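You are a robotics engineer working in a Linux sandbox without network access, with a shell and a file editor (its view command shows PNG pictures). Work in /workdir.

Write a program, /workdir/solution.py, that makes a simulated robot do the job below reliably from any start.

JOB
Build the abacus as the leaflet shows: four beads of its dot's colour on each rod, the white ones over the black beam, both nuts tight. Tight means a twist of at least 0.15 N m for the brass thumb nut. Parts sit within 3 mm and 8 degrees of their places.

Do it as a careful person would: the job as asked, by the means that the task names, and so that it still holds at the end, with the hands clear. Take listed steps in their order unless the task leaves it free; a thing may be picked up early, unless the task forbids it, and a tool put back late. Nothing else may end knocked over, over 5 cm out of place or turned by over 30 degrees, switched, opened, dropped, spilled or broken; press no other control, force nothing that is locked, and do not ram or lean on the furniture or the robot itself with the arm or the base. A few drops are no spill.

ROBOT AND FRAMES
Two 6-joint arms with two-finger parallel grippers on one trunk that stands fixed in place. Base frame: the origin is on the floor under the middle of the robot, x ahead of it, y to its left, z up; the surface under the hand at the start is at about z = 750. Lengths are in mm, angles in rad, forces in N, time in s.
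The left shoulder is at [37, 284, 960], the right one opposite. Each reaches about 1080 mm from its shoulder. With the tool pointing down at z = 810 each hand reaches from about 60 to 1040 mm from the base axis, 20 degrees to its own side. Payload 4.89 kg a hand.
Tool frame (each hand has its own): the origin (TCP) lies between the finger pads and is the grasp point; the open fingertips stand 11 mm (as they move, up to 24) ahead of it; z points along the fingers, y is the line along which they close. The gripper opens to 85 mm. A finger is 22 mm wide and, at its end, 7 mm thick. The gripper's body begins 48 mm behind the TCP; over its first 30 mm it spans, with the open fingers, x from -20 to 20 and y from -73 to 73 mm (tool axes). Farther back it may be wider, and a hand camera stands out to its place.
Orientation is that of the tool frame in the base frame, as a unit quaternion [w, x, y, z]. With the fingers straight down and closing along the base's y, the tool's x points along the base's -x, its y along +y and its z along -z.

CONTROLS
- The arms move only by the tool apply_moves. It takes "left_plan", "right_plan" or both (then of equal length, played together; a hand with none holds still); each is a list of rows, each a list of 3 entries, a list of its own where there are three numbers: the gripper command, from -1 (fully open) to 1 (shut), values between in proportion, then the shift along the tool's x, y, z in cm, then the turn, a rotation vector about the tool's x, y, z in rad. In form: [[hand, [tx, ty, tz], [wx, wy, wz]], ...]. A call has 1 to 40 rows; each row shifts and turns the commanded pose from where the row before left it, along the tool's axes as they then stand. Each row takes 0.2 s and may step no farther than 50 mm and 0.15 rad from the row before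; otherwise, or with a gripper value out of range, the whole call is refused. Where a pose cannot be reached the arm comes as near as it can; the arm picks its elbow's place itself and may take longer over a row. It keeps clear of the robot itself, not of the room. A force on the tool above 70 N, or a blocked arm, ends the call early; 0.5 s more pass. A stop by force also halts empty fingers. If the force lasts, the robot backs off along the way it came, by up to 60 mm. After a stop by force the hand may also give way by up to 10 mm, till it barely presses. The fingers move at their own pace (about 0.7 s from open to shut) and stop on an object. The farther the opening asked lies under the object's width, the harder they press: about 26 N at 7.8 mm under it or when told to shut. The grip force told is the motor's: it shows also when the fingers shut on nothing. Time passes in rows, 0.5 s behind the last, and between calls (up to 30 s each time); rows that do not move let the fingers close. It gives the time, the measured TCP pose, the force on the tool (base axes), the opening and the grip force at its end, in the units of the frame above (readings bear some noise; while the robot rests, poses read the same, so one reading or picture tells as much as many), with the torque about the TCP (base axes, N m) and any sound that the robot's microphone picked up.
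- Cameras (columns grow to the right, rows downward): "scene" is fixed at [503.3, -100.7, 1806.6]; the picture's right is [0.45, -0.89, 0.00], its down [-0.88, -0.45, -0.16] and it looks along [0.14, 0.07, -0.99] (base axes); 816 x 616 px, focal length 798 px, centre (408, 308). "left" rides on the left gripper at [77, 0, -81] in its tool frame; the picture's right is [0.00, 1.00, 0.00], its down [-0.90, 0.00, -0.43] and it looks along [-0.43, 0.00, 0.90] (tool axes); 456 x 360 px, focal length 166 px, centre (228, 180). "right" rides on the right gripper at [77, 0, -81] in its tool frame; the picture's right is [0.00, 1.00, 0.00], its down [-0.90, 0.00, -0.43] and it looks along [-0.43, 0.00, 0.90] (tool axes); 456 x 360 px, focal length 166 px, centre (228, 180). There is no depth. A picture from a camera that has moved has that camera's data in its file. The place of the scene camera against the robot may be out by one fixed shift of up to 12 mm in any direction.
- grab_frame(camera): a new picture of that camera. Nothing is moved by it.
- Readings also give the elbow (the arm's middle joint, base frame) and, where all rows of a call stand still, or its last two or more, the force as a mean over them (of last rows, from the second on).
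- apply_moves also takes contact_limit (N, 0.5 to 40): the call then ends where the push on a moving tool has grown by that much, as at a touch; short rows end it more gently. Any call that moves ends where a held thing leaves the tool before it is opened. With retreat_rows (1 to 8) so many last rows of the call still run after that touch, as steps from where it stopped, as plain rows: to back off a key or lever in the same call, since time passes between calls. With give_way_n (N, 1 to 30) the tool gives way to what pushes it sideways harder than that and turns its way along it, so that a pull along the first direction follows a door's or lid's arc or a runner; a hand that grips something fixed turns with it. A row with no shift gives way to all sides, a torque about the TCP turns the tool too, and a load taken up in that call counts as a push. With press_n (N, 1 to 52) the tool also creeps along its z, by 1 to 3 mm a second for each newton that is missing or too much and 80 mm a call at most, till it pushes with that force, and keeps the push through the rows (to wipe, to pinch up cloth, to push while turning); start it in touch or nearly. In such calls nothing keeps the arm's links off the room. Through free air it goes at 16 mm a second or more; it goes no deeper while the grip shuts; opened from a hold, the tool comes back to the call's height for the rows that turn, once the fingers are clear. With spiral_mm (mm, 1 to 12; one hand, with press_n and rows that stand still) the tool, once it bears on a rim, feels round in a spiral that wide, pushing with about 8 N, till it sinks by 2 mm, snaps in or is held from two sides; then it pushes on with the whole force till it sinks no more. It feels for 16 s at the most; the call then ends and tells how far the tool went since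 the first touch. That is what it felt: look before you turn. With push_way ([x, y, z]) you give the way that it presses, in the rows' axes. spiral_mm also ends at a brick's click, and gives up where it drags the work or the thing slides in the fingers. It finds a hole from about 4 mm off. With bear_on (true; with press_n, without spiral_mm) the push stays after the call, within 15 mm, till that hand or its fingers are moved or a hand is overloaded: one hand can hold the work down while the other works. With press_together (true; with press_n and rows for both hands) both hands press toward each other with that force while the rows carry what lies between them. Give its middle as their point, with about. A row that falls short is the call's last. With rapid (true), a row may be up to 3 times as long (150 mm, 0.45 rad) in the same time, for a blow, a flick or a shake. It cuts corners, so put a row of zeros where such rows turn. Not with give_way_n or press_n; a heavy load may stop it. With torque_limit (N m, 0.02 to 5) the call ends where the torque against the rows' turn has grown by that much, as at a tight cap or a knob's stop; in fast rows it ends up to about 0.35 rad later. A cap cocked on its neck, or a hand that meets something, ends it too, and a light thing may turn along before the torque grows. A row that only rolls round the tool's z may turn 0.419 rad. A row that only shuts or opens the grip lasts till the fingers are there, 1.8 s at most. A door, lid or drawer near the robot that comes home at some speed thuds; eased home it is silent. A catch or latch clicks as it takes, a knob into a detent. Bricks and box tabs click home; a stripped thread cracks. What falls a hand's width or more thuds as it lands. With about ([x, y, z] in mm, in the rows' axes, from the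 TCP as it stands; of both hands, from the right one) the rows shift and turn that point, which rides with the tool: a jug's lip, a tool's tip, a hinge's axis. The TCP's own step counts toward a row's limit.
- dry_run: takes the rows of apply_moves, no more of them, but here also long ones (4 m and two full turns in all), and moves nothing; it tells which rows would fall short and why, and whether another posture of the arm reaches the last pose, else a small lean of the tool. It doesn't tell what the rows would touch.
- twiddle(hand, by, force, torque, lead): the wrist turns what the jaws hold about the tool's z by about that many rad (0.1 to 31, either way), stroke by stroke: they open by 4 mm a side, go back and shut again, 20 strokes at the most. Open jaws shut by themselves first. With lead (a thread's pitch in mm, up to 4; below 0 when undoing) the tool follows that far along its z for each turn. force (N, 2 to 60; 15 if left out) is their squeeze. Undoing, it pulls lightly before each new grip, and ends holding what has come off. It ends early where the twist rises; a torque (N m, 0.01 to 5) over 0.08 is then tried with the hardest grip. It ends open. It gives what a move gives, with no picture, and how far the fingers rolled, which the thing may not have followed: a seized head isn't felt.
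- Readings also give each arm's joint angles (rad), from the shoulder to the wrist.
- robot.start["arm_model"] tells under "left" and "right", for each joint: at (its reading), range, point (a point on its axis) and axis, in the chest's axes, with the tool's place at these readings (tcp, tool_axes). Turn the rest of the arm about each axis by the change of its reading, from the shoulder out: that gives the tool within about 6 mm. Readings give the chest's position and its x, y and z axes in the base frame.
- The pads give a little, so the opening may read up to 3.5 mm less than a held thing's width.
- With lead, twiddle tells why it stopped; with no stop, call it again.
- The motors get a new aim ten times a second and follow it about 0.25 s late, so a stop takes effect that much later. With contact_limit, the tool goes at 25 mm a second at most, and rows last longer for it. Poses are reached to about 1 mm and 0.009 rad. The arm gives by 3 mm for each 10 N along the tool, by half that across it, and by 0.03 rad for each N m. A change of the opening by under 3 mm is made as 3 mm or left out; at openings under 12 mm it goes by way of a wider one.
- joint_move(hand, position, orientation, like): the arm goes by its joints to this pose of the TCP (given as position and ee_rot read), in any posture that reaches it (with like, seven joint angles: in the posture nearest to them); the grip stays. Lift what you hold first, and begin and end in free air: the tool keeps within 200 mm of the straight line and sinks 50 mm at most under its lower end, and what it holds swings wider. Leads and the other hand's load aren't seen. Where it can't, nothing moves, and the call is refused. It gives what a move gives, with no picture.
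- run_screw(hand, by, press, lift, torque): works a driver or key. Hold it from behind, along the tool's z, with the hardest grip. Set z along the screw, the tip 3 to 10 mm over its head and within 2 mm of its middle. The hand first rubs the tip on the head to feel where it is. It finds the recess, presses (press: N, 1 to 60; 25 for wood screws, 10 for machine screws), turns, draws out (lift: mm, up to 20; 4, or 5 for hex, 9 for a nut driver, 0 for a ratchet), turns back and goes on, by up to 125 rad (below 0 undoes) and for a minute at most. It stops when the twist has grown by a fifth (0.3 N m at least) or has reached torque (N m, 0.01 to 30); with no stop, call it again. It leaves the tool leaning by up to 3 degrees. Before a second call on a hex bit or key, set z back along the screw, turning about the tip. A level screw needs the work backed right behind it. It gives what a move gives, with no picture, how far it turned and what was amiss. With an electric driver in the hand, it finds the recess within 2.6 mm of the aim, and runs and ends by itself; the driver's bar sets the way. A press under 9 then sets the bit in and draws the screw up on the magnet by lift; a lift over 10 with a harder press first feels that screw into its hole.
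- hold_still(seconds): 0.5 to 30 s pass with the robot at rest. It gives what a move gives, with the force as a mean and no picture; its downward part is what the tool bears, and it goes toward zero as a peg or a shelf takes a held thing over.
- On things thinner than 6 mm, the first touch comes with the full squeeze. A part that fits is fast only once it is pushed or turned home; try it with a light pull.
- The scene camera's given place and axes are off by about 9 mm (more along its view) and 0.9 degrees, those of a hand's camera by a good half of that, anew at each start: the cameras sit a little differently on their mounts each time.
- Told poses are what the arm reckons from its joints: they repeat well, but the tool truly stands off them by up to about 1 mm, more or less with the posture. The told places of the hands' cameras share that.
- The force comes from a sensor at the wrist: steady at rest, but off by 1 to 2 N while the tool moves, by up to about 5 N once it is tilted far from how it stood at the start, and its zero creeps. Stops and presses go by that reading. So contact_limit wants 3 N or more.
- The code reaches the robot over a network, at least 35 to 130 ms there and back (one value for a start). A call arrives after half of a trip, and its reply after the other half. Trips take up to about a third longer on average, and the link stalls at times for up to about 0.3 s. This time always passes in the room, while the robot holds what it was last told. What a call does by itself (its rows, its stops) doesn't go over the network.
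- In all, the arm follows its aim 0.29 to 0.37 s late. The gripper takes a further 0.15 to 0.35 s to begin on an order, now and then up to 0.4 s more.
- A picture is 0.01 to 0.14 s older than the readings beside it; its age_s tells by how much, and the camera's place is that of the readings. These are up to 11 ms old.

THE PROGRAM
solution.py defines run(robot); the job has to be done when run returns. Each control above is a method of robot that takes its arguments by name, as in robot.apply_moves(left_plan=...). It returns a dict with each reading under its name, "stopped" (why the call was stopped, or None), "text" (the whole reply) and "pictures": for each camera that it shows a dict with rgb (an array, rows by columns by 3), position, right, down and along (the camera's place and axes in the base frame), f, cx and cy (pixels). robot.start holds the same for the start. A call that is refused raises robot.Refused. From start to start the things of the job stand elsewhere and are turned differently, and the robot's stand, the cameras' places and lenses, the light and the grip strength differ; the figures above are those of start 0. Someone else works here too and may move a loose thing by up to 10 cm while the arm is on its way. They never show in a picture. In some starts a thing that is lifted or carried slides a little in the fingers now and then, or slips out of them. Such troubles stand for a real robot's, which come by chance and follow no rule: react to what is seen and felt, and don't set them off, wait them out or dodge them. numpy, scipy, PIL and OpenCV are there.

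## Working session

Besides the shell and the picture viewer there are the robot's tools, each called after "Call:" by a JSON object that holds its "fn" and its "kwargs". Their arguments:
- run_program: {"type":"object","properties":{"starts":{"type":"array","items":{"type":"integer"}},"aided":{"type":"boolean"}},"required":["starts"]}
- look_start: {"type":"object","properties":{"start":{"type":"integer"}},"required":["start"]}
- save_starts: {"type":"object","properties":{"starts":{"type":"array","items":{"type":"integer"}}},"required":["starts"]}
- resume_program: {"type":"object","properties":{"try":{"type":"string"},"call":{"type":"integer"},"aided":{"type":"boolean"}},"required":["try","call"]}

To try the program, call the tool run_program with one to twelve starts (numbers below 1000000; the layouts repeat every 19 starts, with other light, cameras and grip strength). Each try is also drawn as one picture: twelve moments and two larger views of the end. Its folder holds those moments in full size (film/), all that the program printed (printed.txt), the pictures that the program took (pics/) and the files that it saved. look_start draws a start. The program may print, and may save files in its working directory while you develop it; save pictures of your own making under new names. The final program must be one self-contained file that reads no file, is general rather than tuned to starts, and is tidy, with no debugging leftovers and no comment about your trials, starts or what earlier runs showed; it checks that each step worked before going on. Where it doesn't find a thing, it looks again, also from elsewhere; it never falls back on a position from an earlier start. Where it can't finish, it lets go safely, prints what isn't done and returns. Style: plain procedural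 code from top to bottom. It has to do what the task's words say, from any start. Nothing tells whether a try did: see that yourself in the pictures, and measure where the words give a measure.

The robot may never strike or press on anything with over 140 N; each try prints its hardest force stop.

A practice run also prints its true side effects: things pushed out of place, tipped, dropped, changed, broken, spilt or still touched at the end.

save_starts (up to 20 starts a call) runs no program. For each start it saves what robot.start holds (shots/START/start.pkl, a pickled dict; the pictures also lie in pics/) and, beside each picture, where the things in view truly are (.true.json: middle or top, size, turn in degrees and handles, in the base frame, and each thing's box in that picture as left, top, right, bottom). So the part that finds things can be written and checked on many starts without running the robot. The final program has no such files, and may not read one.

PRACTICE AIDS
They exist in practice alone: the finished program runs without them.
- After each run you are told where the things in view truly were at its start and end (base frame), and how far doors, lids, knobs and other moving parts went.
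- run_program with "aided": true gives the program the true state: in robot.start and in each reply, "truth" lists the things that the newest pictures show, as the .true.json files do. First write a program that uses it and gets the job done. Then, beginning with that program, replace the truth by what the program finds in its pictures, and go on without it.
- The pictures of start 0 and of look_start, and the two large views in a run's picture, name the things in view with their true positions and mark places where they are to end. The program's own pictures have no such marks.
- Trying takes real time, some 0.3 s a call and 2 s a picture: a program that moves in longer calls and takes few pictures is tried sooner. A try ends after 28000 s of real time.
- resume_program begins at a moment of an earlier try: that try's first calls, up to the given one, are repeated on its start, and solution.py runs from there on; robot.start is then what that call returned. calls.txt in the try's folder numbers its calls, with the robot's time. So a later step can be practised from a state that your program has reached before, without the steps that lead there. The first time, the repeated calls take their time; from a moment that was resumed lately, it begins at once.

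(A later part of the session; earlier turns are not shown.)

```bash
cd /workdir && cat src/70_build.py devwrap.py
```

```text
# ---------------------------------------------------------------- fitting the parts

def sits(view, part):
    """Whether the picture shows a part at its place on the stand."""
    kind, y, z = part
    screens = [box for box in fitted_boxes() if box[0][0][2] > state["stand"][0][2] + z + 4]
    view, goal = dict(view, screens=view["screens"] + screens), place_on_stand(y, z)
    tilt = 0.03 if kind in BARS else 0.01
    pose, share = fit_pose([view], goal, SHAPES[kind], (0.6, 0.6, 2, tilt, tilt, 0.005), (2, 1.5, 1))
    ends = np.array([[0, -POSTS[1], 0], [0, POSTS[1], 0]]) * (kind in BARS)
    return share > 0.3 and np.abs(apply(pose, ends) - apply(goal, ends)).max() < 2.2


def check(hand, part):
    """Looks at the stand from its front, and if need be from elsewhere, for a part in its place."""
    state["fitted"].append(part)
    for yaw, lean in ((0, 0.6), (0.5, 0.4), (-0.5, 0.4)):
        view = view_from(hand, place_on_stand(part[1] / 2, part[2] / 2 + 20)[0], 230, yaw, lean)
        if view and track_stand([view]) and sits(view, part):
            return True
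    state["fitted"].remove(part)
    return False


def aim(hand, part):
    """Brings the held part over its place, measuring it and the stand; tells whether it is there."""
    kind, y, _ = part
    for attempt in range(4):
        pose = over_place(hand, part, state["held"][hand]["grip"], obstacles(hand))
        if pose is None:
            return False
        before, views = place_on_stand(y, 0)[0], []
        for x in (-45, 45) if kind in BARS else (0,):
            goal = shifted(pose, state["stand"][1] @ (x, 0, 6 + 10 * attempt))
            if reaches(hand, goal) and travel(hand, goal):
                views.append(look(hand))
            if not holds(hand):
                return False
        if not views or not measure_grip(hand, views[-1]):
            continue
        if not track_stand(views):
            view = view_from(hand, before, 300, 0.5 * (-1) ** attempt, 0.3)
            if not holds(hand) or not (view and track_stand([view])):
                return False
            continue
        grip = state["held"][hand]["grip"]
        if np.linalg.norm(place_on_stand(y, 0)[0] - before) < 10 and abs(lean_of(grip) - lean_of(
                chain(invert(pose), place_on_stand(y, 0)))) < 0.15:
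            return True
    return False


def line_up(hand, part, off):
    """Sets the held part exactly over its place, or off it by so much along the stand's x and y."""
    kind, y, _ = part
    grip = state["held"][hand]["grip"]
    target = shifted(place_on_stand(y, HOVER[kind]), state["stand"][1] @ (*off, 0))
    now = chain(tool(hand), grip)[1]
    if kind in BARS:
        R = target[1] @ spin(np.pi * (now[:, 1] @ target[1][:, 1] < 0)) @ grip[1].T
    else:
        axis = tool(hand)[1] @ (0, 0, -1) if kind == "nut" else now[:, 2]
        R = swing(axis, UP) @ tool(hand)[1]
    glide(hand, (target[0] - R @ grip[0] + UP * 3, R), 15)
    settle(hand, (target[0] - R @ grip[0], R))
    shift_to(hand, target[0] - tool(hand)[1] @ grip[0])


def thread(hand, part):
    """Lowers the held bead or bar onto its rod or posts and lets it slide home."""
    kind = part[0]
    for off in ((0, 0), (0, 0), (1.3, 0), (-1.3, 0), (0, 1.2), (0, -1.2)):
        if not (holds(hand) and aim(hand, part)):
            return
        line_up(hand, part, off)
        start = tool(hand)[0]
        if feel_down(hand, start - UP * 12, 1.5, 3.0) < 1.5:
            feel_down(hand, start - UP * (HOVER[kind] - RELEASE[kind]), 2.0 if kind in BARS else 3.0)
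        if start[2] - tool(hand)[0][2] > ENGAGED[kind]:
            rise(hand, bool(state["now"]["stopped"]))
            let_go(hand)
            shift_to(hand, start + UP * 15, 15)
            return
        shift_to(hand, start, 5)


def post_grasp(hand, y, boxes):
    """The best pose in which a hand holds a post from the front, low down; or None."""
    best = (np.inf, None)
    for z, lean, yaw in itertools.product((30, 40, 50), np.radians((45, 55)), np.radians(np.arange(-60, 61, 15))):
        R = leaning(yaw, lean)
        pose = (place_on_stand(y, z)[0] - 14 * R[:, 2], R)
        back = shifted(pose, 45 * unit(R[:, 0] * (1, 1, 0)) + UP * 10)
        if reaches(hand, pose, 10) and reaches(hand, back):
            room = min(min(room_for(hand, p, POST_OPEN, boxes)) for p in [back] + between(hand, back, pose, 16))
            cost = 0.3 * abs(yaw) - min(room, 5) + max(posture(hand, pose)[0] - 780, 0) / 30
            if room > 1.5 and cost < best[0]:
                best = (cost, (back, pose))
    return best[1]


def hold_post(hand, y):
    """Grips a post; gives the pose to draw back to afterwards, or None."""
    set_fingers(hand, POST_OPEN)
    for attempt in range(3):
        way = post_grasp(hand, y, obstacles(hand))
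        if way is None or not travel(hand, way[0]):
            return None
        before = place_on_stand(y, 0)[0]
        if not track_stand([look(hand)]):
            view = view_from(hand, state["stand"][0], 250, 0, 0.6)
            if not (view and track_stand([view])):
                continue
            travel(hand, way[0])
        moved = place_on_stand(y, 0)[0] - before
        if np.linalg.norm(moved) > 5:
            continue
        settle(hand, shifted(way[0], moved))
        if feel_down(hand, way[1][0] + moved, 4.0) < 3:
            set_fingers(hand, 0)
            if 11 < gap(hand) < 19:
                return way[0][0] - way[1][0]
        leave_post(hand, way[0][0] - tool(hand)[0])
    return None


def leave_post(hand, back):
    set_fingers(hand, POST_OPEN)
    shift_to(hand, tool(hand)[0] + back, 10)


def in_reach(stand, spare):
    """Whether the bars and both nuts can be fitted with upright tools to a stand at this pose."""
    def upright_at(hand, y, more):
        return reaches(hand, (apply(stand, (0, y, HOVER["nut"] + 33)), DOWN), spare + more)

    return all(upright_at(hand_beside(y), y, 10) for y in POSTS) and upright_at("right", 0, 0)


def misses_at(thing, misses):
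    return sum(np.linalg.norm(thing["pose"][0] - place) < 15 for place in misses)


def can_take(thing, stand):
    """Whether a hand could grasp a thing if the stand stood at this pose."""
    actual, state["stand"] = state["stand"], stand
    feasible = any(plan_grasp(hand, thing, None, [])[1] is not None for hand in HANDS)
    state["stand"] = actual
    return feasible


def frame_distance(thing, stand):
    """How far a thing lies from the row of rods and posts."""
    return distance_to(thing["pose"][0], (stand, (0, POSTS[0], -30), (0, POSTS[1], STUD_TOP)))


def plan_slide(things, hemmed):
    """The best shift of the stand and the things that lie in its way; or None."""
    plate = box_points((-PLATE[0], -PLATE[1], -PLATE[2] + 3), (PLATE[0], PLATE[1], 0), 10)
    options = []
    for shift in itertools.product(range(0, -211, -15), range(-105, 106, 15), (0,)):
        shift = np.array(shift, float)
        stand = shifted(state["stand"], shift)
        if not in_reach(stand, 12) or min(map(edge_distance, apply(stand, corners(-np.array(PLATE), PLATE)))) < 5:
            continue
        swept = np.vstack([apply(state["stand"], plate) + shift * t for t in np.arange(1, 7) / 6])
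        if clearance(swept, [(state["board"], *rest) for rest in RESTS]) < 8:
            continue
        blocking = [thing for thing in things if clearance(swept, [thing_box(thing)]) < 10]
        cost = np.linalg.norm(shift) + sum(300 if thing["kind"] in BARS else 40 for thing in blocking)
        for thing in things:
            if thing["kind"] in BARS or thing["pose"][0][0] > stand[0][0]:
                cost += 2 * max((105 if thing["kind"] in BARS else 140) - frame_distance(thing, stand), 0)
        options.append((cost, shift, blocking))
    for _, shift, blocking in sorted(options, key=lambda option: option[0])[:60:1 if hemmed is None else 3]:
        if hemmed is None or can_take(hemmed, shifted(state["stand"], shift)):
            return shift, blocking
    return None


def slide_stand(hemmed=None):
    """Slides the stand to where upright tools reach it, and away from a thing that it hems in.
    What lies in its way is laid aside first. Tells whether the stand is then well placed."""
    misses = []
    for attempt in range(16):
        if in_reach(state["stand"], 3) and (hemmed is None or can_take(hemmed, state["stand"])):
            return True
        plan = plan_slide([thing for thing in state["things"] if thing["sure"] - 0.15 * misses_at(thing, misses) > 0.4], hemmed)
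        if plan is None:
            break
        shift, blocking = plan
        if blocking:
            hand = take(blocking[0], sort_of(blocking[0]), None)
            if hand:
                lay_down(hand, [(shifted(state["stand"], shift * t), (-150, -130, -20), (130, 130, 20)) for t in (0, 1)])
            else:
                misses.append(blocking[0]["pose"][0])
                survey()
            continue
        y = min(POSTS, key=lambda y: np.linalg.norm(place_on_stand(y, 0)[0] - state["roots"][hand_beside(y)])
                + 1000 * (post_grasp(hand_beside(y), y, fixtures()) is None))
        hand = hand_beside(y)
        park(other(hand))
        back = hold_post(hand, y)
        if back is not None:
            start = tool(hand)[0]
            feel_down(hand, start + shift, 4.0, 8.0)
            state["stand"] = shifted(state["stand"], (tool(hand)[0] - start) * (1, 1, 0))
            leave_post(hand, back)
            view = view_from(hand, state["stand"][0], 250, 0, 0.6)
        if back is None or not (view and track_stand([view])):
            survey()
    return False


def aim_nut(hand, part):
    """As aim; the nut must also lie on the tool's axis, about which it will be turned."""
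    return aim(hand, part) and abs(state["held"][hand]["grip"][0][0]) < 1.5


def turn_in(hand):
    """Turns the nut under a light push, as far as the wrist goes."""
    rows = int(np.clip((2.3 - posture(hand, tool(hand))[1]) / 0.1, 5, 16))
    play(hand, [(np.zeros(3), (0, 0, 0.1))] * rows, press_n=5)


def start_nut(hand, part):
    """Sets the held nut on its stud and turns it till the thread has taken it."""
    for off in ((0, 0), (0, 0), (1, 0), (-1, 0), (0, 1), (0, -1)):
        if not (holds(hand) and aim_nut(hand, part)):
            return False
        line_up(hand, part, off)
        start = tool(hand)
        feel_down(hand, start[0] - UP * (HOVER["nut"] - RELEASE["nut"]), 1.0, 3.0)
        turn_in(hand)
        if not holds(hand):
            return False
        if start[0][2] - tool(hand)[0][2] > ENGAGED["nut"]:
            return True
        glide(hand, (tool(hand)[0], start[1]))
        shift_to(hand, start[0], 3)
    return False


def nut_on_stud(hand, part):
    """Where a nut is that stands on the stud, at whatever height; or None."""
    _, y, z = part
    view = view_from(hand, place_on_stand(y, z)[0], 190, 0, 0.6)
    for up in range(0, 13, 2) if view and track_stand([view]) else ():
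        if sits(view, ("nut", y, z + up)):
            return place_on_stand(y, z + up)[0]
    return None


def grip_nut(hand, part):
    """Grips a nut that stands loose on its stud, and turns it in."""
    grip, place = holding(0, 0, 17), nut_on_stud(hand, part)
    pose = over_place(hand, part, grip, obstacles(hand))
    if place is None or pose is None or not travel(hand, shifted(pose, UP * 15)):
        return False
    settle(hand, shifted(pose, UP * 15))
    feel_down(hand, place - pose[1] @ grip[0], 2.0)
    state["held"][hand] = {"kind": "nut", "colour": None, "grip": grip}
    set_fingers(hand, 0)
    if holds(hand):
        turn_in(hand)
    return holds(hand)


def tighten(hand):
    """Turns the nut between the fingers till it is tight; tells whether it became so."""
    for _ in range(6):
        state["now"] = state["robot"].twiddle(hand=hand, by=12, force=15, torque=NUT_TORQUE, lead=1)
        if "torque asked" in str(state["now"]["stopped"]):
            return True
    return False


def screw_on(hand, part, begin):
    """Screws a nut tight while the other hand holds the stand by the other post.
    begin brings the hand with the nut onto the thread."""
    back = hold_post(other(hand), -part[1])
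    if back is None:
        return
    if begin(hand, part):
        if tighten(hand):
            state["tight"].add(part)
        let_go(hand)
        rise(hand, 35, 8)
    leave_post(other(hand), back)
    park(other(hand))


def finished(hand, part):
    """Whether a part that has left the hand sits in its place; a loose nut is tightened first."""
    if part[0] == "nut" and part not in state["tight"]:
        hand = hand_beside(part[1])
        park(other(hand))
        if nut_on_stud(hand, part) is not None:
            screw_on(hand, part, grip_nut)
    return (part[0] != "nut" or part in state["tight"]) and check(hand, part)


def add(part, colour=None):
    """Finds a loose part and fits it to the stand, trying again where something goes wrong."""
    kind, wanted, misses, released_by = part[0], (part[0], colour), [], None

    def promise(thing):
        if sort_of(thing) != wanted and {sort_of(thing), wanted} != LOOK_ALIKE:
            return 0.0
        return min(thing["sure"], 0.9) - 0.35 * (sort_of(thing) != wanted) - 0.15 * misses_at(thing, misses)

    def likely(thing):
        return promise(thing) > 0.57

    for attempt in range(16):
        if not any(map(likely, state["things"])):
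            survey()
        if not any(map(likely, state["things"])) and attempt % 3 != 2:
            if released_by and finished(released_by, part):
                return
            search(likely)
        thing = max(state["things"], key=promise, default=None)
        if thing is None or promise(thing) < 0.2:
            continue
        hand = take(thing, wanted, part)
        if hand is None:
            misses.append(thing["pose"][0])
            if (sort_of(thing) == wanted and misses_at(thing, misses) == 2 and frame_distance(thing, state["stand"]) < 170
                    and floor_at(thing["pose"][0]) != PLATE_Z):
                slide_stand(thing)
            if not thing["shunned"]:
                survey()
            continue
        if state["held"][hand]["direct"] and kind != "nut":
            thread(hand, part)
        elif state["held"][hand]["direct"] and aim_nut(hand, part):
            screw_on(hand, part, start_nut)
        if holds(hand):
            lay_down(hand)
            continue
        if finished(hand, part):
            return
        released_by = hand
        survey()
    raise GiveUp("the %s could not be fitted" % " ".join(filter(None, (colour, kind))))


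def build():
    """The leaflet's steps in their order."""
    get_bearings()
    survey()
    for first in (0, 2):
        for y, colour in zip(RODS, state["colours"]):
            for level in (first, first + 1):
                add(("bead", y, 8.0 + 16 * level), colour)
    survey()
    if not slide_stand():
        raise GiveUp("the stand cannot be brought within reach")
    add(("beam", 0.0, SHOULDER + BAR[2]))
    for y in RODS:
        add(("bead", y, SHOULDER + 2 * BAR[2] + 8), "white")
    add(("top bar", 0.0, POST_TOP + BAR[2]))
    for y in POSTS:
        add(("nut", y, POST_TOP + 2 * BAR[2] + 10))


def withdraw(hand):
    """Sets down whatever the hand still has, and takes it clear."""
    try:
        if holds(hand):
            lay_down(hand)
    except GiveUp:
        feel_down(hand, np.append(tool(hand)[0][:2], TABLE_Z), 5.0)
    if gap(hand) < POST_OPEN:
        let_go(hand)
    park(hand)


def run(robot):
    cameras = HANDS + ("scene",)
    state.update(robot=robot, now=robot.start, stand=None, board=None, colours=None, things=[], fitted=[], tight=set(),
                 held=dict.fromkeys(HANDS), opening=dict.fromkeys(HANDS, 85),
                 mounts={camera: np.zeros(6) for camera in cameras},
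                 offsets={hand: np.zeros(3) for hand in HANDS}, discords={hand: [] for hand in HANDS},
                 roots={hand: np.add(robot.start["chest position"], robot.start["arm_model"][hand]["point"][0])
                        for hand in HANDS})
    try:
        build()
        print("The abacus is built and both nuts are tight.")
    except (GiveUp, robot.Refused) as why:
        print("Not done: %s. Parts fitted: %d of 19." % (why, len(state["fitted"])))
    for hand in HANDS:
        withdraw(hand)


# development only: logs each picture with the readings beside it, traces the steps
import pickle as _pk, time as _time, sys as _sys, os as _os
np.set_printoptions(suppress=True,precision=2,linewidth=200)
_N=[0,0]; _T0=_time.time(); _DEPTH=[0]
def _note(*a):
    with open('trace.txt','a') as f: print('%6.0f c%d p%d'%(state['now']['time'],_N[1],_N[0]-1),' '*_DEPTH[0],*a,file=f)
def _snap(): return _pk.loads(_pk.dumps({k:x for k,x in state.items() if k not in('robot','now')}))
class _Proxy:
    def __init__(s,r): s._r=r; s.start=r.start; s.Refused=r.Refused
    def __getattr__(s,name):
        def call(**kw):
            h=kw.get('hand') or ('left' if 'left_plan' in kw else 'right'); goal=tool(h)
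            r=getattr(s._r,name)(**kw); _N[1]+=1
            if name=='apply_moves' and not r['stopped'] and 'press_n' not in kw:
                for row in kw[h+'_plan']: goal=chain(goal,(np.array(row[1])*10,turn(row[2])))
                miss=np.array(r[h+'_position'])+state['offsets'][h]-goal[0]
                if np.linalg.norm(miss)>(2.5 if 'travel' not in _sys._getframe(3).f_code.co_name else 8): _note('! short',_sys._getframe(3).f_code.co_name,h,miss,'goal',goal[0],np.degrees(lean_and_yaw(h,goal)),'stretch %.0f roll %.2f'%posture(h,goal)[:2],r['text'][:0],r[h+'_wrist_force'])
            if name=='grab_frame':
                c=kw['camera']; d=dict(r['pictures'][c]); d['cam']=c; d['tag']=_sys._getframe(2).f_code.co_name+'<'+_sys._getframe(3).f_code.co_name
                d['read']={k:x for k,x in state['now'].items() if k not in('pictures','arm_model','text','truth')}
                d['truth']=r.get('truth'); d['state']=_snap(); d['call']=_N[1]
                with open('log.pkl','ab') as f: _pk.dump(d,f)
                _N[0]+=1
            elif r.get('stopped') or r.get('heard') or name!='apply_moves' or 'press_n' in kw:
                h=kw.get('hand') or ('left' if 'left_plan' in kw else 'right')
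                _note('!',name,_sys._getframe(3).f_code.co_name,str(r.get('stopped')).split('; the comm')[0].replace('the force on the tool changed by as much as was asked','touch'),r.get('heard'),r[h+'_position'],'F',r[h+'_wrist_force'],'M',r[h+'_wrist_torque'],'gap',r[h+'_finger_gap'],r.get('fingers rolled',''))
            return r
        return call
def _short(x):
    if isinstance(x,dict):
        if 'kind' in x: return '%s/%s@%s t%.0f s%.2f'%(x['kind'],x['colour'],np.round(x['pose'][0],1),np.degrees(angle_between(x['pose'][1][:,2],UP)),x['sure'])
        return 'view'
    if isinstance(x,(list,tuple)) and x and isinstance(x[0],dict): return '%dviews'%len(x)
    if isinstance(x,tuple) and len(x)==2 and isinstance(x[1],np.ndarray): return str(np.round(x[0],1))
    if isinstance(x,float): return '%.2f'%x
    if callable(x): return ''
    return str(x)[:70].replace('\n','')
_SH=[0,None]
_fit=fit
def fit(*a,**k):
    r=_fit(*a,**k); _SH[:]=r[1],r[0]; return r
def _trace(name,enter=False,extra=None):
    f=globals()[name]
    def g(*a,**k):
        if enter: _note(name+'>',*map(_short,a))
        if name in('add','slide_stand'):
            with open('snaps.pkl','ab') as o: _pk.dump((_N[1],name,a,_snap()),o)
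        _DEPTH[0]+=enter
        try: r=f(*a,**k)
        finally: _DEPTH[0]-=enter
        _note(name,'=',_short(r),extra(*a) if extra else '')
        return r
    globals()[name]=g
def _g(h):
    d=state['held'][h]
    return 'none' if d is None else '%s %s lean %.1f roll %.1f gap %.1f'%(h,d['grip'][0],np.degrees(lean_of(d['grip'])),np.degrees(np.arcsin(d['grip'][1][1,2])),gap(h))
_trace('add',True,lambda *a:'real %.0f'%(_time.time()-_T0))
_trace('take',True,lambda *a:' '.join(_g(h)+' R'+str(np.degrees(lean_and_yaw(h,tool(h))).round()) for h in HANDS if state['held'][h]))
for _n in('lay_down','slide_stand','hold_post','screw_on','search','start_nut','grip_nut'): _trace(_n,True)
_trace('nut_on_stud')
_travel=travel
def travel(h,g):
    r=_travel(h,g)
    if not r: _note('travel FAILED',_sys._getframe(1).f_code.co_name,h,tool(h)[0],g[0])
    return r
_trace('survey',False,lambda:' '.join('%s%.2f'%((t['colour'] or t['kind'])[:2],t['sure']) for t in state['things']))
_trace('remeasure',False,lambda t,v:_short(t)+' last %.2f'%_SH[0])
_trace('measure_grip',False,lambda h,v:_g(h)+' sh %.2f'%_SH[0])
_trace('track_stand',False,lambda v:'%s %.4f sh %.2f'%(state['stand'][0],heading(state['stand'][1][:,0]),_SH[0]))
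_trace('sits',False,lambda v,p:'sh %.2f %s'%(_SH[0],_SH[1][:3]))
_trace('line_up',False,lambda h,p,o:'err %s'%(apply(invert(place_on_stand(p[1],HOVER[p[0]])),chain(tool(h),state['held'][h]['grip'])[0])))
_trace('plan_grasp',False) if 0 else None
_trace('calibrate',False,lambda h:'%s %s'%(state['mounts'][h][:3],np.degrees(state['mounts'][h][3:])))
_run=run
def run(robot):
    _run(_Proxy(robot))
    print('real',round(_time.time()-_T0))
```

```bash
cd /workdir && cat dev.py ed.py tr.sh t16.py t17.py t18.py t19.py z.py v.py; ls runs
```

```text
import pickle,json,time,glob,sys
_src=''.join(open(f).read() for f in sorted(glob.glob('/workdir/src/[0-9]*.py')))
open('/workdir/tmp/all.py','w').write(_src)
exec(compile(_src,'/workdir/tmp/all.py','exec'))
from mont import mont
np.set_printoptions(suppress=True,precision=2,linewidth=200)
def load(run):
    L=[]
    with open(glob.glob(f'/workdir/runs/{run}/log.pkl')[-1],'rb') as f:
        try:
            while 1: L.append(pickle.load(f))
        except EOFError: pass
    return L
def logview(d,st=None):
    state.update(st or d['state']); state['now']=d['read']
    state.setdefault('discords',{h:[] for h in HANDS}); state['discords']={h:list(x) for h,x in state['discords'].items()}
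    class R:
        def grab_frame(self,camera): return {'pictures':{camera:d}}
    state['robot']=R()
    return look(d['cam'])
def draw(v,items,k=3,at=None,size=None,mask=False,text=None):
    im=cv2.resize(v['rgb'].astype(np.uint8),None,fx=k,fy=k,interpolation=cv2.INTER_CUBIC)
    if mask:
        h,w=im.shape[:2]; u=np.stack(np.meshgrid((np.arange(w)+.5)/k-.5,(np.arange(h)+.5)/k-.5),-1)
        d=np.concatenate([(u-v['centre'])/v['f'],np.ones((h,w,1))],-1)@v['pose'][1].T
        m=screened(v['pose'][0],v['pose'][0]+d*400,v['screens']); im[m,2]=np.minimum(im[m,2].astype(int)+90,255)
    for pose,shape in items:
        l=outline(v,pose,shape)[0]
        for q in project(v,apply(pose,l)): cv2.circle(im,tuple(np.round((q+.5)*k-.5).astype(int).tolist()),1 if k>6 else 0,(0,255,0),-1)
    if at is not None:
        h,w=v['rgb'].shape[:2]; c=np.clip(project(v,at),size,(w-size[0],h-size[1])).astype(int)
        im=im[(c[1]-size[1])*k:(c[1]+size[1])*k,(c[0]-size[0])*k:(c[0]+size[0])*k].copy()
    if text: cv2.putText(im,text,(3,14),0,.5,(255,0,255),1)
    return im
STARTS=[0,1,2,3,4,5,7,8,9,11,13,15]
def layout(s):
    L=load(('009' if s in(9,15) else '010')+f'_start{s}'); st=L[-1]['state']
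    T=[t for t in json.load(open(f'/workdir/shots/{s}/pics/000_scene.true.json'))['things']]
    return L,st,T
import glob
def sub(old,new,count=1):
    hits=[p for p in sorted(glob.glob('/workdir/src/[0-9]*.py')) if old in open(p).read()]
    assert len(hits)==1,(len(hits),old[:80])
    s=open(hits[0]).read(); assert count==0 or s.count(old)==count,(s.count(old),old[:80])
    open(hits[0],'w').write(s.replace(old,new))
def fn(name,new):
    "replaces a whole top-level function"
    import re
    for p in sorted(glob.glob('/workdir/src/[0-9]*.py')):
        s=open(p).read(); m=re.search(r'^def %s\(.*?(?=\n\n\n|\n\n\Z|\n\Z)'%name,s,re.S|re.M)
        if m:
            end=m.end()
            if not new.strip(): end=min(end+3,len(s))
            open(p,'w').write(s[:m.start()]+new.strip('\n')+s[end:]); return
    raise Exception(name)
#!/bin/sh
# tr.sh run from-pattern count : compact trace
f=runs/$1/trace.txt
n=$(grep -n -- "$2" $f | sed -n "${4:-1}p" | cut -d: -f1)
tail -n +$n $f | grep -v "! short travel\|let_go None thud\|add = None" | sed 's/apply_moves //; s/ = True//; s/\/None//; s/  */ /g; s/\[ /[/g; s/ M \[.*\] gap/ gap/' | head -$3 | cut -c1-170
from dev import *
def snaps(run):
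    L=[]
    with open(f'runs/{run}/snaps.pkl','rb') as f:
        try:
            while 1: L.append(pickle.load(f))
        except EOFError: pass
    return L
if __name__=='__main__':
  L=load('012_start1'); d=L[108]; logview(d)
  print(state['stand'][0], [ (t['kind'],t['pose'][0]) for t in state['things']])
  part=('nut',88.0,146.0)
  th=[t for t in state['things'] if t['kind']=='nut' and t['sure']>1][0]
  for h in HANDS:
    r=plan_grasp(h,th,part,[]); print(h,r[0],r[3], over_place(h,part,holding(0,0,18)) is not None)
  for pose in tool_poses('left', holding(0,0,18), place_on_stand(88, HOVER['nut']), yaws_of('nut'), 15)[:5]:
    print(np.degrees(lean_and_yaw('left',pose)), room_for('left', shifted(pose, UP * (RELEASE['nut'] - HOVER['nut'])), OPEN, obstacles('left')), posture('left',pose)[:2])
  print(posture('left',(place_on_stand(88,HOVER['nut']+18+15)[0],DOWN))[:2], posture('left',(th['pose'][0]+UP*58,DOWN))[:2])
from dev import *
from t16 import snaps
import dev
def put(h,pose,g=38):
    x,y,z,w=Rotation.from_matrix(pose[1]).as_quat()
    state['now'].update({h+'_position':pose[0]-state['offsets'][h],h+'_ee_rot':[w,x,y,z],h+'_finger_gap':g,'stopped':None})
ROUTE=[]
def fake_follow(h,poses,**k):
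    ROUTE[:]=poses
    if poses: put(h,poses[-1],gap(h))
    return True
dev.follow=fake_follow
for run in sys.argv[1:]:
    o=[];T=[]
    for call,name,a,st in snaps(run):
        if name!='add': continue
        state.update(st); state['now']={}; state['tight']=set()
        for h in HANDS: put(h,rest_pose(h))
        part=a[0]; col=a[1] if len(a)>1 else None
        c=[t for t in state['things'] if sort_of(t)==(part[0],col)]
        if not c: continue
        th=max(c,key=lambda t:min(t['sure'],.9))
        t0=time.time(); P={h:plan_grasp(h,th,part,[]) for h in HANDS}; h=min(HANDS,key=lambda h:P[h][0]); t1=time.time()
        cost,g,grip,direct=P[h]
        if g is None: o.append(part[0][:2]+':NONE'); continue
        if not direct: o.append('%s:%s-indirect'%(part[0][:2],h[0])); continue
        forget(th['pose'][0],0); state['held'][h]={'kind':part[0],'colour':col,'grip':grip}; put(h,shifted(g,UP*RISE),25)
        goal=over_place(h,part,grip,obstacles(h)); goal=shifted(goal,state['stand'][1]@(-45*(part[0] in BARS),0,6))
        t2=time.time(); ok=travel(h,goal); t3=time.time()
        Z=np.array([p[0] for p in ROUTE]); hi=Z[Z[:,2]>Z[0,2]+30]
        o.append('%s:%s%.1f/%s%.0f/%.0f'%(part[0][:2],h[0],cost,'' if ok else 'FAIL',min(map(edge_distance,hi)),np.linalg.norm((hi-goal[0])[:,:2],axis=1).max())); T.append((t1-t0,t3-t2))
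    print(run,*o,'time',np.max(T,0),np.mean(T,0))
import sys; args=sys.argv[1:]; sys.argv=sys.argv[:1]
from t17 import *
for run,k in zip(args[::2],args[1::2]):
    call,name,a,st=[s for s in snaps(run) if s[1]=='add'][int(k)]
    state.update(st); state['now']={}
    for h in HANDS: put(h,rest_pose(h))
    part=a[0]; col=a[1] if len(a)>1 else None
    th=max([t for t in state['things'] if sort_of(t)==(part[0],col)],key=lambda t:min(t['sure'],.9))
    P={h:plan_grasp(h,th,part,[]) for h in HANDS}; h=min(HANDS,key=lambda h:P[h][0])
    cost,g,grip,direct=P[h]; print(run,part,h,{h:(round(P[h][0],2),P[h][3]) for h in HANDS},'thing on stand',apply(invert(state['stand']),th['pose'][0]),'yaw',np.degrees(lean_and_yaw(h,g)))
    if not direct:
        for hh in HANDS: print(hh,[over_place(hh,part,holding(l,0,18),fixtures(),10) is not None for l in np.radians([0,8,-8,16,-16,25,-25,35,-35])]);
        print([(sort_of(t),apply(invert(state['stand']),t['pose'][0]).round()) for t in state['things']]); continue
    forget(th['pose'][0],0); state['held'][h]={'kind':part[0],'colour':col,'grip':grip}; put(h,shifted(g,UP*RISE),25)
    goal=over_place(h,part,grip,obstacles(h)); boxes=obstacles(h)
    for stops in list(low_routes(tool(h),goal,state['held'][h]))[:16:2]:
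        print(apply(invert(state['stand']),stops[1][0]).round(),[round(min(room_for(h,p,25,boxes))) if reaches(h,p,-4) else 'X' for p in poses_along(h,stops,30)])
import sys; args=sys.argv[1:]; sys.argv=sys.argv[:1]
from t17 import *
BASE={0:(760,-70),10:(760,-70),1:(860,-120),2:(910,-70),3:(760,-20),18:(760,-20),4:(910,30),5:(860,-120),6:(810,-20),14:(810,-20),15:(810,-20),7:(760,-120),8:(810,30),9:(910,80),11:(860,80),12:(710,-120),13:(860,-70),16:(710,30),17:(860,-20)}
st0=snaps('012_start0')[0][3]
def setup(s):
    state.update(pickle.loads(pickle.dumps(st0))); state['now']={}; state['tight']=set()
    for h in HANDS: put(h,rest_pose(h))
    T=json.load(open(f'/workdir/shots/{s}/pics/000_scene.true.json'))['things']
    state['stand']=(np.array([*BASE[s],PLATE_Z]),np.eye(3)); state['board']=board_behind(state['stand'])
    state['things']=[{'kind':'bead','colour':t['name'].split()[0],'pose':(np.array(t['centre'],float),np.eye(3)),'sure':1} for t in T if 'bead' in t['name']]
    state['things']+=[{'kind':'beam','colour':None,'pose':(np.array(t['centre'],float),spin(np.radians(t['yaw'])+np.pi/2)),'sure':1} for t in T if 'beam' in t['name']]
if __name__=='__main__':
  for s in map(int,args) if args else range(19):
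    setup(s); o=[]
    for th in state['things']:
        if th['kind']!='bead': continue
        rel=apply(invert(state['stand']),th['pose'][0])
        if rel[0]>-60:
            part=('bead',0.0,8.0)
            P={h:plan_grasp(h,th,part,[]) for h in HANDS}; h=min(HANDS,key=lambda h:P[h][0])
            if P[h][0]>1 or abs(rel[1])<170: o.append('%s(%d,%d)%s%.1f'%(th['colour'][0],rel[0],rel[1],h[0],P[h][0]))
    print(s,BASE[s],in_reach(state['stand'],3),*o)
# usage: z.py run x y z i j ... : zoomed crops round a place, raw over outlined
from dev import *
L=load(sys.argv[1]); at=np.array(list(map(float,sys.argv[2:5]))); ims=[];ims2=[]
for i in map(int,sys.argv[5:]):
    d=L[i]; v=logview(d); nxt=L[min(i+1,len(L)-1)]['state']
    items=[(t['pose'],SHAPES[t['kind']]) for t in nxt['things']]
    p=at
    for h in HANDS:
        if state['held'][h] and d['cam']==h: items=[(chain(tool(h),nxt['held'][h]['grip'] if nxt['held'][h] else state['held'][h]['grip']),SHAPES[state['held'][h]['kind']])]; p=items[0][0][0]
    ims.append(draw(v,[],5,p,(28,28),text=str(i))); ims2.append(draw(v,items,5,p,(28,28)))
cv2.imwrite('tmp/a.png',np.vstack([np.hstack(ims),np.hstack(ims2)])[...,::-1])
# usage: v.py run k i j ... : draws pictures with the state's outlines
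from dev import *
L=load(sys.argv[1]); k=int(sys.argv[2]); ims=[]
for i in map(int,sys.argv[3:]):
    d=L[i]; v=logview(d); items=[]
    if state['stand'] is not None: items.append((state['stand'],SHAPES['stand']))
    for h in HANDS:
        if state['held'][h]: items.append((chain(tool(h),state['held'][h]['grip']),SHAPES[state['held'][h]['kind']]))
    items+=[(t['pose'],SHAPES[t['kind']]) for t in state['things']]
    im=draw(v,items if k>1 else [],k,text='%d %s'%(i,d['tag']))
    if d['cam']=='scene': im=cv2.resize(im,(456*k,360*k),interpolation=cv2.INTER_AREA)
    ims.append(im)
n=min(len(ims),4//k)
while len(ims)%n: ims.append(ims[0]*0)
cv2.imwrite('tmp/a.png',np.vstack([np.hstack(ims[i:i+n]) for i in range(0,len(ims),n)])[...,::-1])
002_start0
003_start0
004_start0
005_start0
006_start0
007_start0
007_start2
008_start0
009_start15
009_start9
010_start0
010_start1
010_start11
010_start13
010_start2
010_start3
010_start4
010_start5
010_start7
010_start8
011_start0
011_start6
011_start9
012_start0
012_start1
012_start11
012_start15
012_start2
012_start3
012_start4
012_start5
012_start7
012_start9
013_start1
013_start10
013_start12
013_start13
013_start14
013_start15
013_start16
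013_start17
013_start18
013_start2
013_start4
013_start8
```

```bash
cd /workdir && ./tr.sh 013_start18 "add> ('top" 45; python3 v.py 013_start18 2 84 85 87 89
```

```text
 691 c431 p83 add> ('top bar', 0.0, 130.0)
 691 c431 p83 take> top bar@[739.3 -353.5 765.7] t2 s1.09 ('top bar', None) ('top bar', 0.0, 130.0)
 695 c434 p84 remeasure top bar@[778.5 -353.4 776.6] t29 s1.09 last 0.48
 698 c436 p85 remeasure top bar@[779.8 -353.5 775.9] t26 s1.09 last 0.31
 710 c444 p85 take = None 
 714 c446 p86 track_stand [760.54 -22.15 777.04] -0.0044 sh 0.81
 714 c446 p86 survey = None to1.09 nu1.11 nu1.11 nu0.55 bl0.34 wh0.60 wh0.16 wh0.32 wh0.29 wh0.17
 714 c446 p86 take> top bar@[739.6 -354.1 764.6] t1 s1.09 ('top bar', None) ('top bar', 0.0, 130.0)
 723 c449 p87 remeasure top bar@[742.3 -357. 755.9] t2 s1.09 last 0.52
 723 c449 p87 take = None 
 729 c452 p88 track_stand [760.54 -22.18 777.04] -0.0043 sh 0.80
 729 c452 p88 survey = None to1.09 nu1.11 nu1.11 nu0.53 bl0.36 wh0.58 wh0.17 wh0.33 wh0.28
 729 c452 p88 take> top bar@[739.3 -353.5 765.6] t2 s1.09 ('top bar', None) ('top bar', 0.0, 130.0)
 739 c455 p89 remeasure top bar@[779.5 -353.6 777.9] t25 s1.09 last 0.48
 742 c457 p90 remeasure top bar@[779.4 -353.6 777.5] t26 s1.09 last 0.33
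 754 c463 p90 take = None 
 758 c465 p91 track_stand [760.56 -22.16 777.04] -0.0043 sh 0.81
 758 c465 p91 survey = None to1.09 nu1.10 nu1.11 nu0.54 bl0.36 bl0.02 wh0.62 wh0.15 wh0.33 wh0.20 wh0.28
 758 c465 p91 take> top bar@[739.3 -353.4 765.8] t2 s1.09 ('top bar', None) ('top bar', 0.0, 130.0)
 767 c468 p92 remeasure top bar@[779.4 -353.2 779.4] t23 s1.09 last 0.42
 770 c470 p93 remeasure top bar@[778.2 -353.4 781.2] t25 s1.09 last 0.31
 783 c478 p93 take = None 
 786 c480 p94 track_stand [760.55 -22.14 777.04] -0.0043 sh 0.81
 786 c480 p94 survey = None to1.09 nu1.11 nu1.11 nu0.52 bl0.33 wh0.60 wh0.17 wh0.33 wh0.16 wh0.22 wh0.52
 786 c480 p94 take> top bar@[739.3 -353.5 765.7] t2 s1.09 ('top bar', None) ('top bar', 0.0, 130.0)
 796 c483 p95 remeasure top bar@[778.8 -353.5 776.3] t30 s1.09 last 0.51
 799 c485 p96 remeasure top bar@[779.9 -353.5 775.4] t26 s1.09 last 0.32
 811 c492 p96 take = None 
 814 c494 p97 track_stand [760.56 -22.15 777.04] -0.0042 sh 0.82
 814 c494 p97 survey = None to1.09 nu1.11 nu1.11 nu0.54 bl0.34 wh0.62 wh0.16 wh0.33 wh0.27
 814 c494 p97 take> top bar@[739.3 -353.5 765.7] t2 s1.09 ('top bar', None) ('top bar', 0.0, 130.0)
 826 c498 p98 remeasure top bar@[779.6 -353.4 777.3] t25 s1.09 last 0.50
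 829 c500 p99 remeasure top bar@[779.5 -353.5 776.5] t25 s1.09 last 0.33
 841 c507 p99 take = None 
 845 c509 p100 track_stand [760.55 -22.19 777.04] -0.0041 sh 0.81
 845 c509 p100 survey = None to1.09 nu1.11 nu1.11 nu0.55 bl0.35 wh0.61 wh0.15 wh0.33 wh0.27 wh0.16
 845 c509 p100 take> top bar@[739.3 -353.5 765.6] t2 s1.09 ('top bar', None) ('top bar', 0.0, 130.0)
 855 c512 p101 remeasure top bar@[779.5 -353.2 776.2] t26 s1.09 last 0.48
 858 c514 p102 remeasure top bar@[779.8 -353.3 776.2] t24 s1.09 last 0.32
 871 c523 p102 take = None 
 875 c525 p103 track_stand [760.54 -22.14 777.04] -0.0044 sh 0.81
 875 c525 p103 survey = None to1.09 nu1.11 nu1.11 nu0.54 bl0.36 wh0.62 wh0.16 wh0.33 wh0.28 wh0.17 wh0.50
 875 c525 p103 take> top bar@[739.3 -353.5 765.7] t2 s1.09 ('top bar', None) ('top bar', 0.0, 130.0)
 886 c528 p104 remeasure top bar@[779.6 -353.3 777.2] t25 s1.09 last 0.48
 890 c530 p105 remeasure top bar@[779.5 -353.4 777.3] t25 s1.09 last 0.32
```

View /workdir/tmp/a.png

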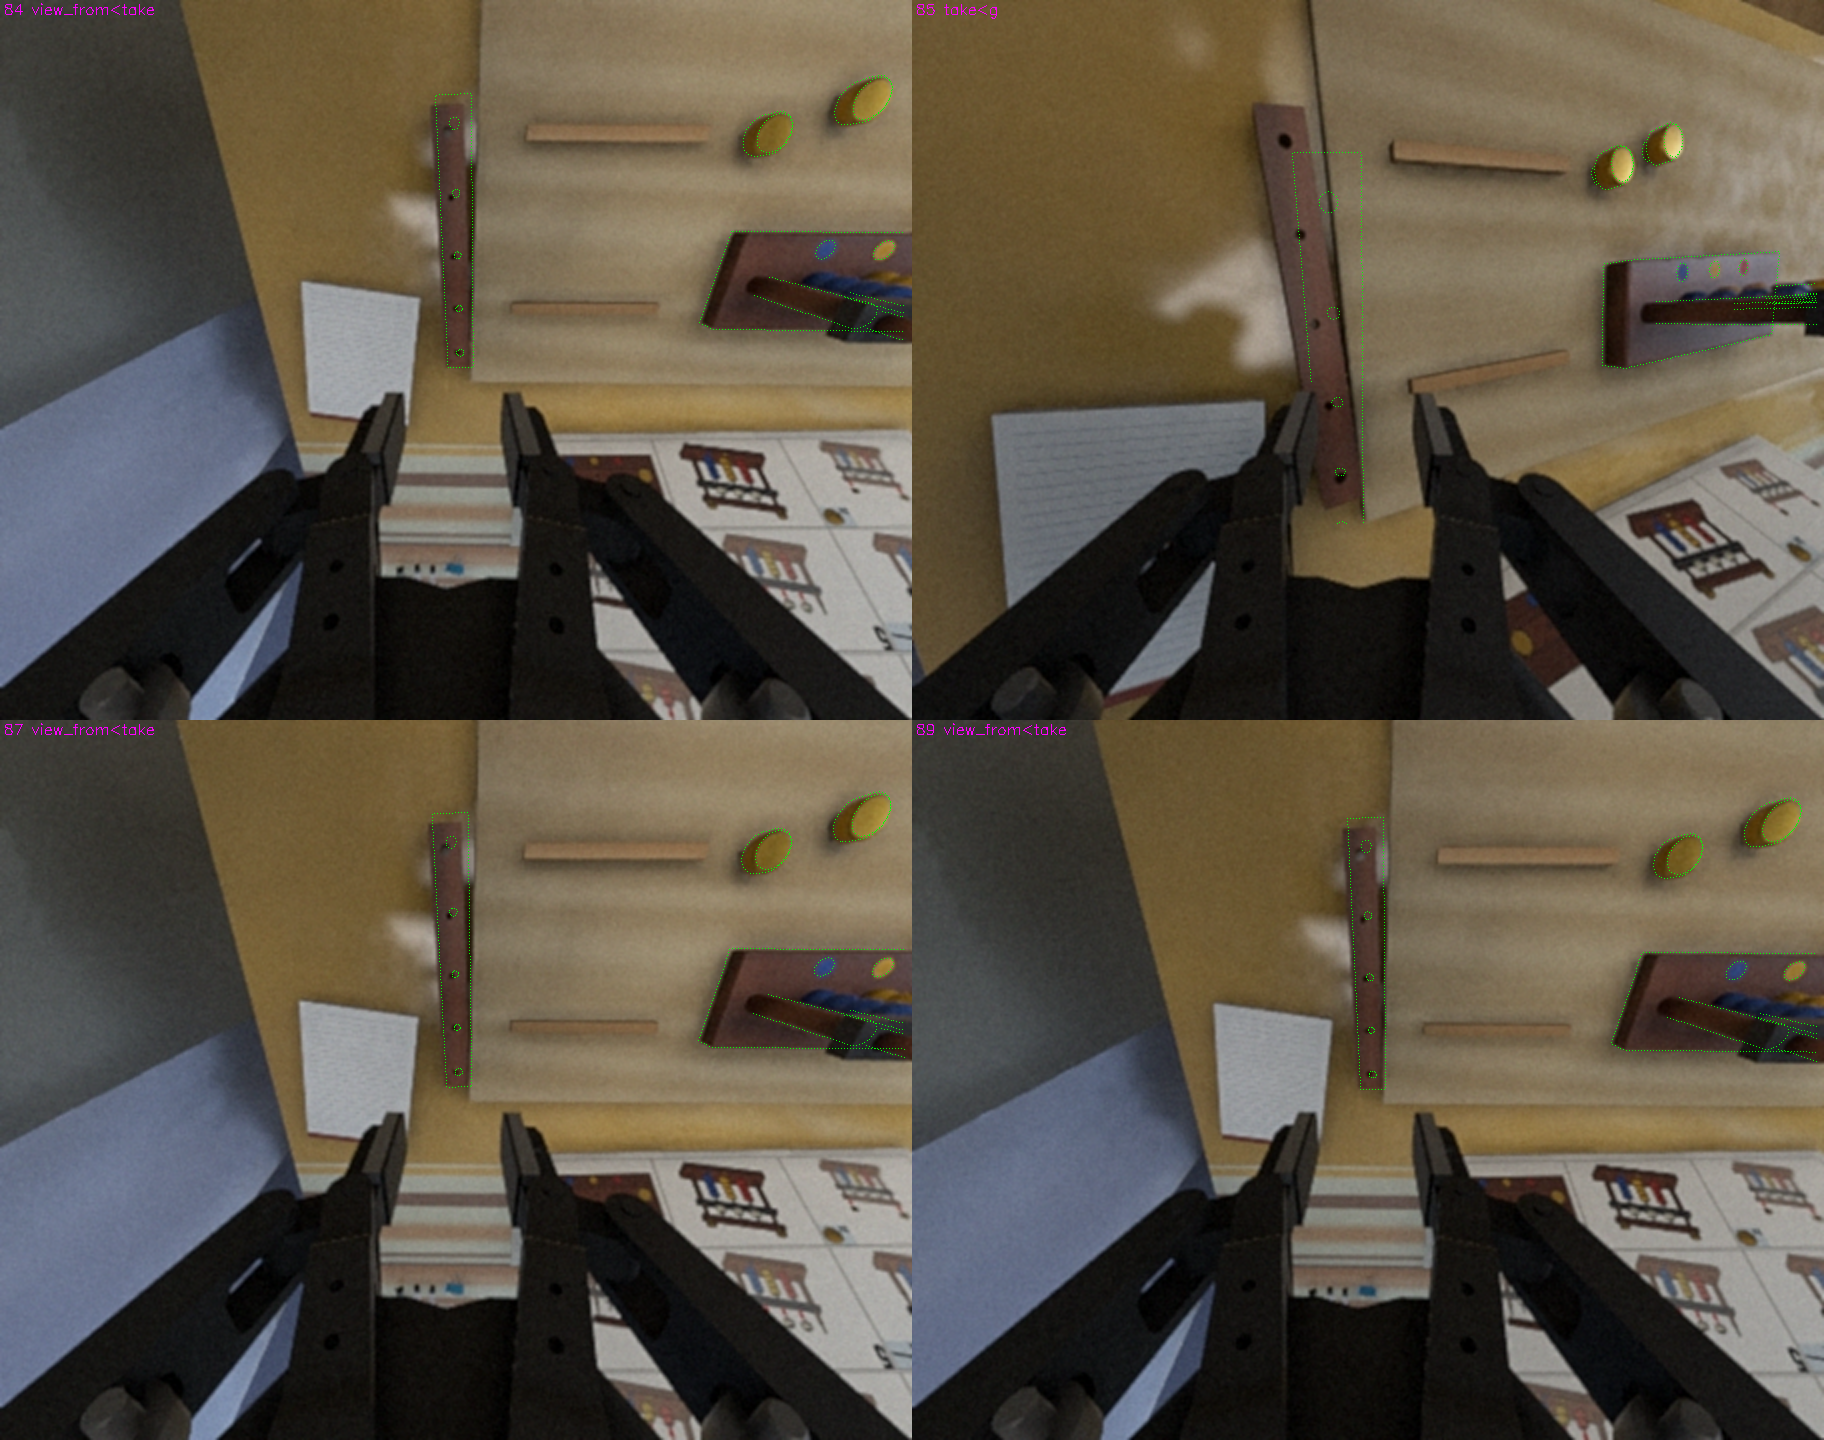

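```bash
cd /workdir && ./tr.sh 013_start15 "add> ('nut'" 40 2; python3 z.py 013_start15 574 -11 762 132 133 134 135 136 137
```

```text
 1320 c581 p131 add> ('nut', 88.0, 146.0)
 1325 c583 p132 track_stand [809.41 -24.29 777.02] -0.0010 sh 0.83
 1325 c583 p132 survey = None re0.35 nu0.50 nu0.65 wh0.19 wh0.32 wh0.17 wh0.24
 1325 c583 p132 take> nut@[574.5 -14.9 760. ] t0 s0.65 ('nut', None) ('nut', 88.0, 146.0)
 1333 c586 p133 track_stand [810.26 -23.53 776.98] -0.0005 sh 0.90
 1333 c586 p133 remeasure nut@[575.5 -6.4 762.2] t72 s0.65 last 0.49
 1336 c588 p134 remeasure nut@[574.1 -11.4 761.9] t86 s0.65 last 0.37
 1341 c590 p135 remeasure nut@[574.6 -11.5 760. ] t0 s0.65 last 0.29
 1356 c597 p135 take = right right [-5.7 0. 19. ] lean -7.8 roll 0.0 gap 24.8 R[0. 8. -0.]
 1356 c597 p135 lay_down> right
 1356 c598 p136 measure_grip right [-2.66 -0.41 15.53] lean 19.7 roll 2.0 gap 24.8 sh 0.53
 1359 c600 p136 ! feel_down stopped in row 14 (right hand): touch None [621.9, -9.4, 787.9] F [0.6, -0.9, 0.5] gap 24.8 
 1365 c602 p136 lay_down = None 
 1365 c602 p136 take> nut@[629.7 -9.4 774.2] t0 s2.00 ('nut', None) ('nut', 88.0, 146.0)
 1376 c607 p137 track_stand [810.51 -23.42 776.99] 0.0019 sh 0.86
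 1376 c607 p137 remeasure bead/white@[625.6 -7.8 770.7] t52 s2.00 last 0.50
 1376 c607 p137 take = None 
 1382 c610 p138 track_stand [809.41 -24.28 777.02] -0.0010 sh 0.84
 1382 c610 p138 survey = None nu1.02 re0.34 nu0.51 wh0.18 wh0.31 wh0.19 wh0.28
 1382 c610 p138 take> nut@[618.7 -8.6 764.5] t180 s1.02 ('nut', None) ('nut', 88.0, 146.0)
 1390 c613 p139 track_stand [811.04 -23.62 777. ] -0.0018 sh 0.90
 1390 c613 p139 remeasure nut@[620.2 -7.8 771.1] t66 s1.02 last 0.60
 1392 c615 p140 remeasure nut@[619.7 -7.9 770.1] t94 s1.02 last 0.50
 1392 c615 p140 take = None 
 1398 c617 p141 track_stand [809.41 -24.27 777.02] -0.0010 sh 0.84
 1398 c617 p141 survey = None nu1.02 re0.36 nu0.53 wh0.18 wh0.32 wh0.20 wh0.29
 1398 c617 p141 take> nut@[618.7 -8.7 764.5] t180 s1.02 ('nut', None) ('nut', 88.0, 146.0)
 1407 c620 p142 remeasure nut@[619.5 -7. 770.7] t53 s1.02 last 0.61
 1412 c622 p143 remeasure nut@[619.6 -8. 764.6] t180 s1.02 last 0.41
 1412 c622 p143 take = None 
 1420 c625 p144 track_stand [809.43 -24.28 777.02] -0.0007 sh 0.83
 1420 c625 p144 survey = None nu1.01 re0.33 nu0.53 wh0.18 wh0.29 wh0.20 wh0.27
 1420 c626 p145 track_stand [809.42 -24.23 777.02] -0.0008 sh 0.83
 1420 c626 p145 survey = None nu1.02 re0.33 nu0.53 wh0.20 wh0.32 wh0.19 wh0.26
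 1420 c626 p145 search> 
 1488 c654 p156 search = None 
 1488 c654 p156 take> nut@[890.2 393.3 760. ] t0 s0.53 ('nut', None) ('nut', 88.0, 146.0)
 1492 c657 p157 remeasure = False nut@[890.2 393.3 760. ] t0 s0.53 last 0.35
 1492 c657 p157 take = None 
 1499 c660 p158 track_stand [809.42 -24.24 777.02] -0.0007 sh 0.84
```

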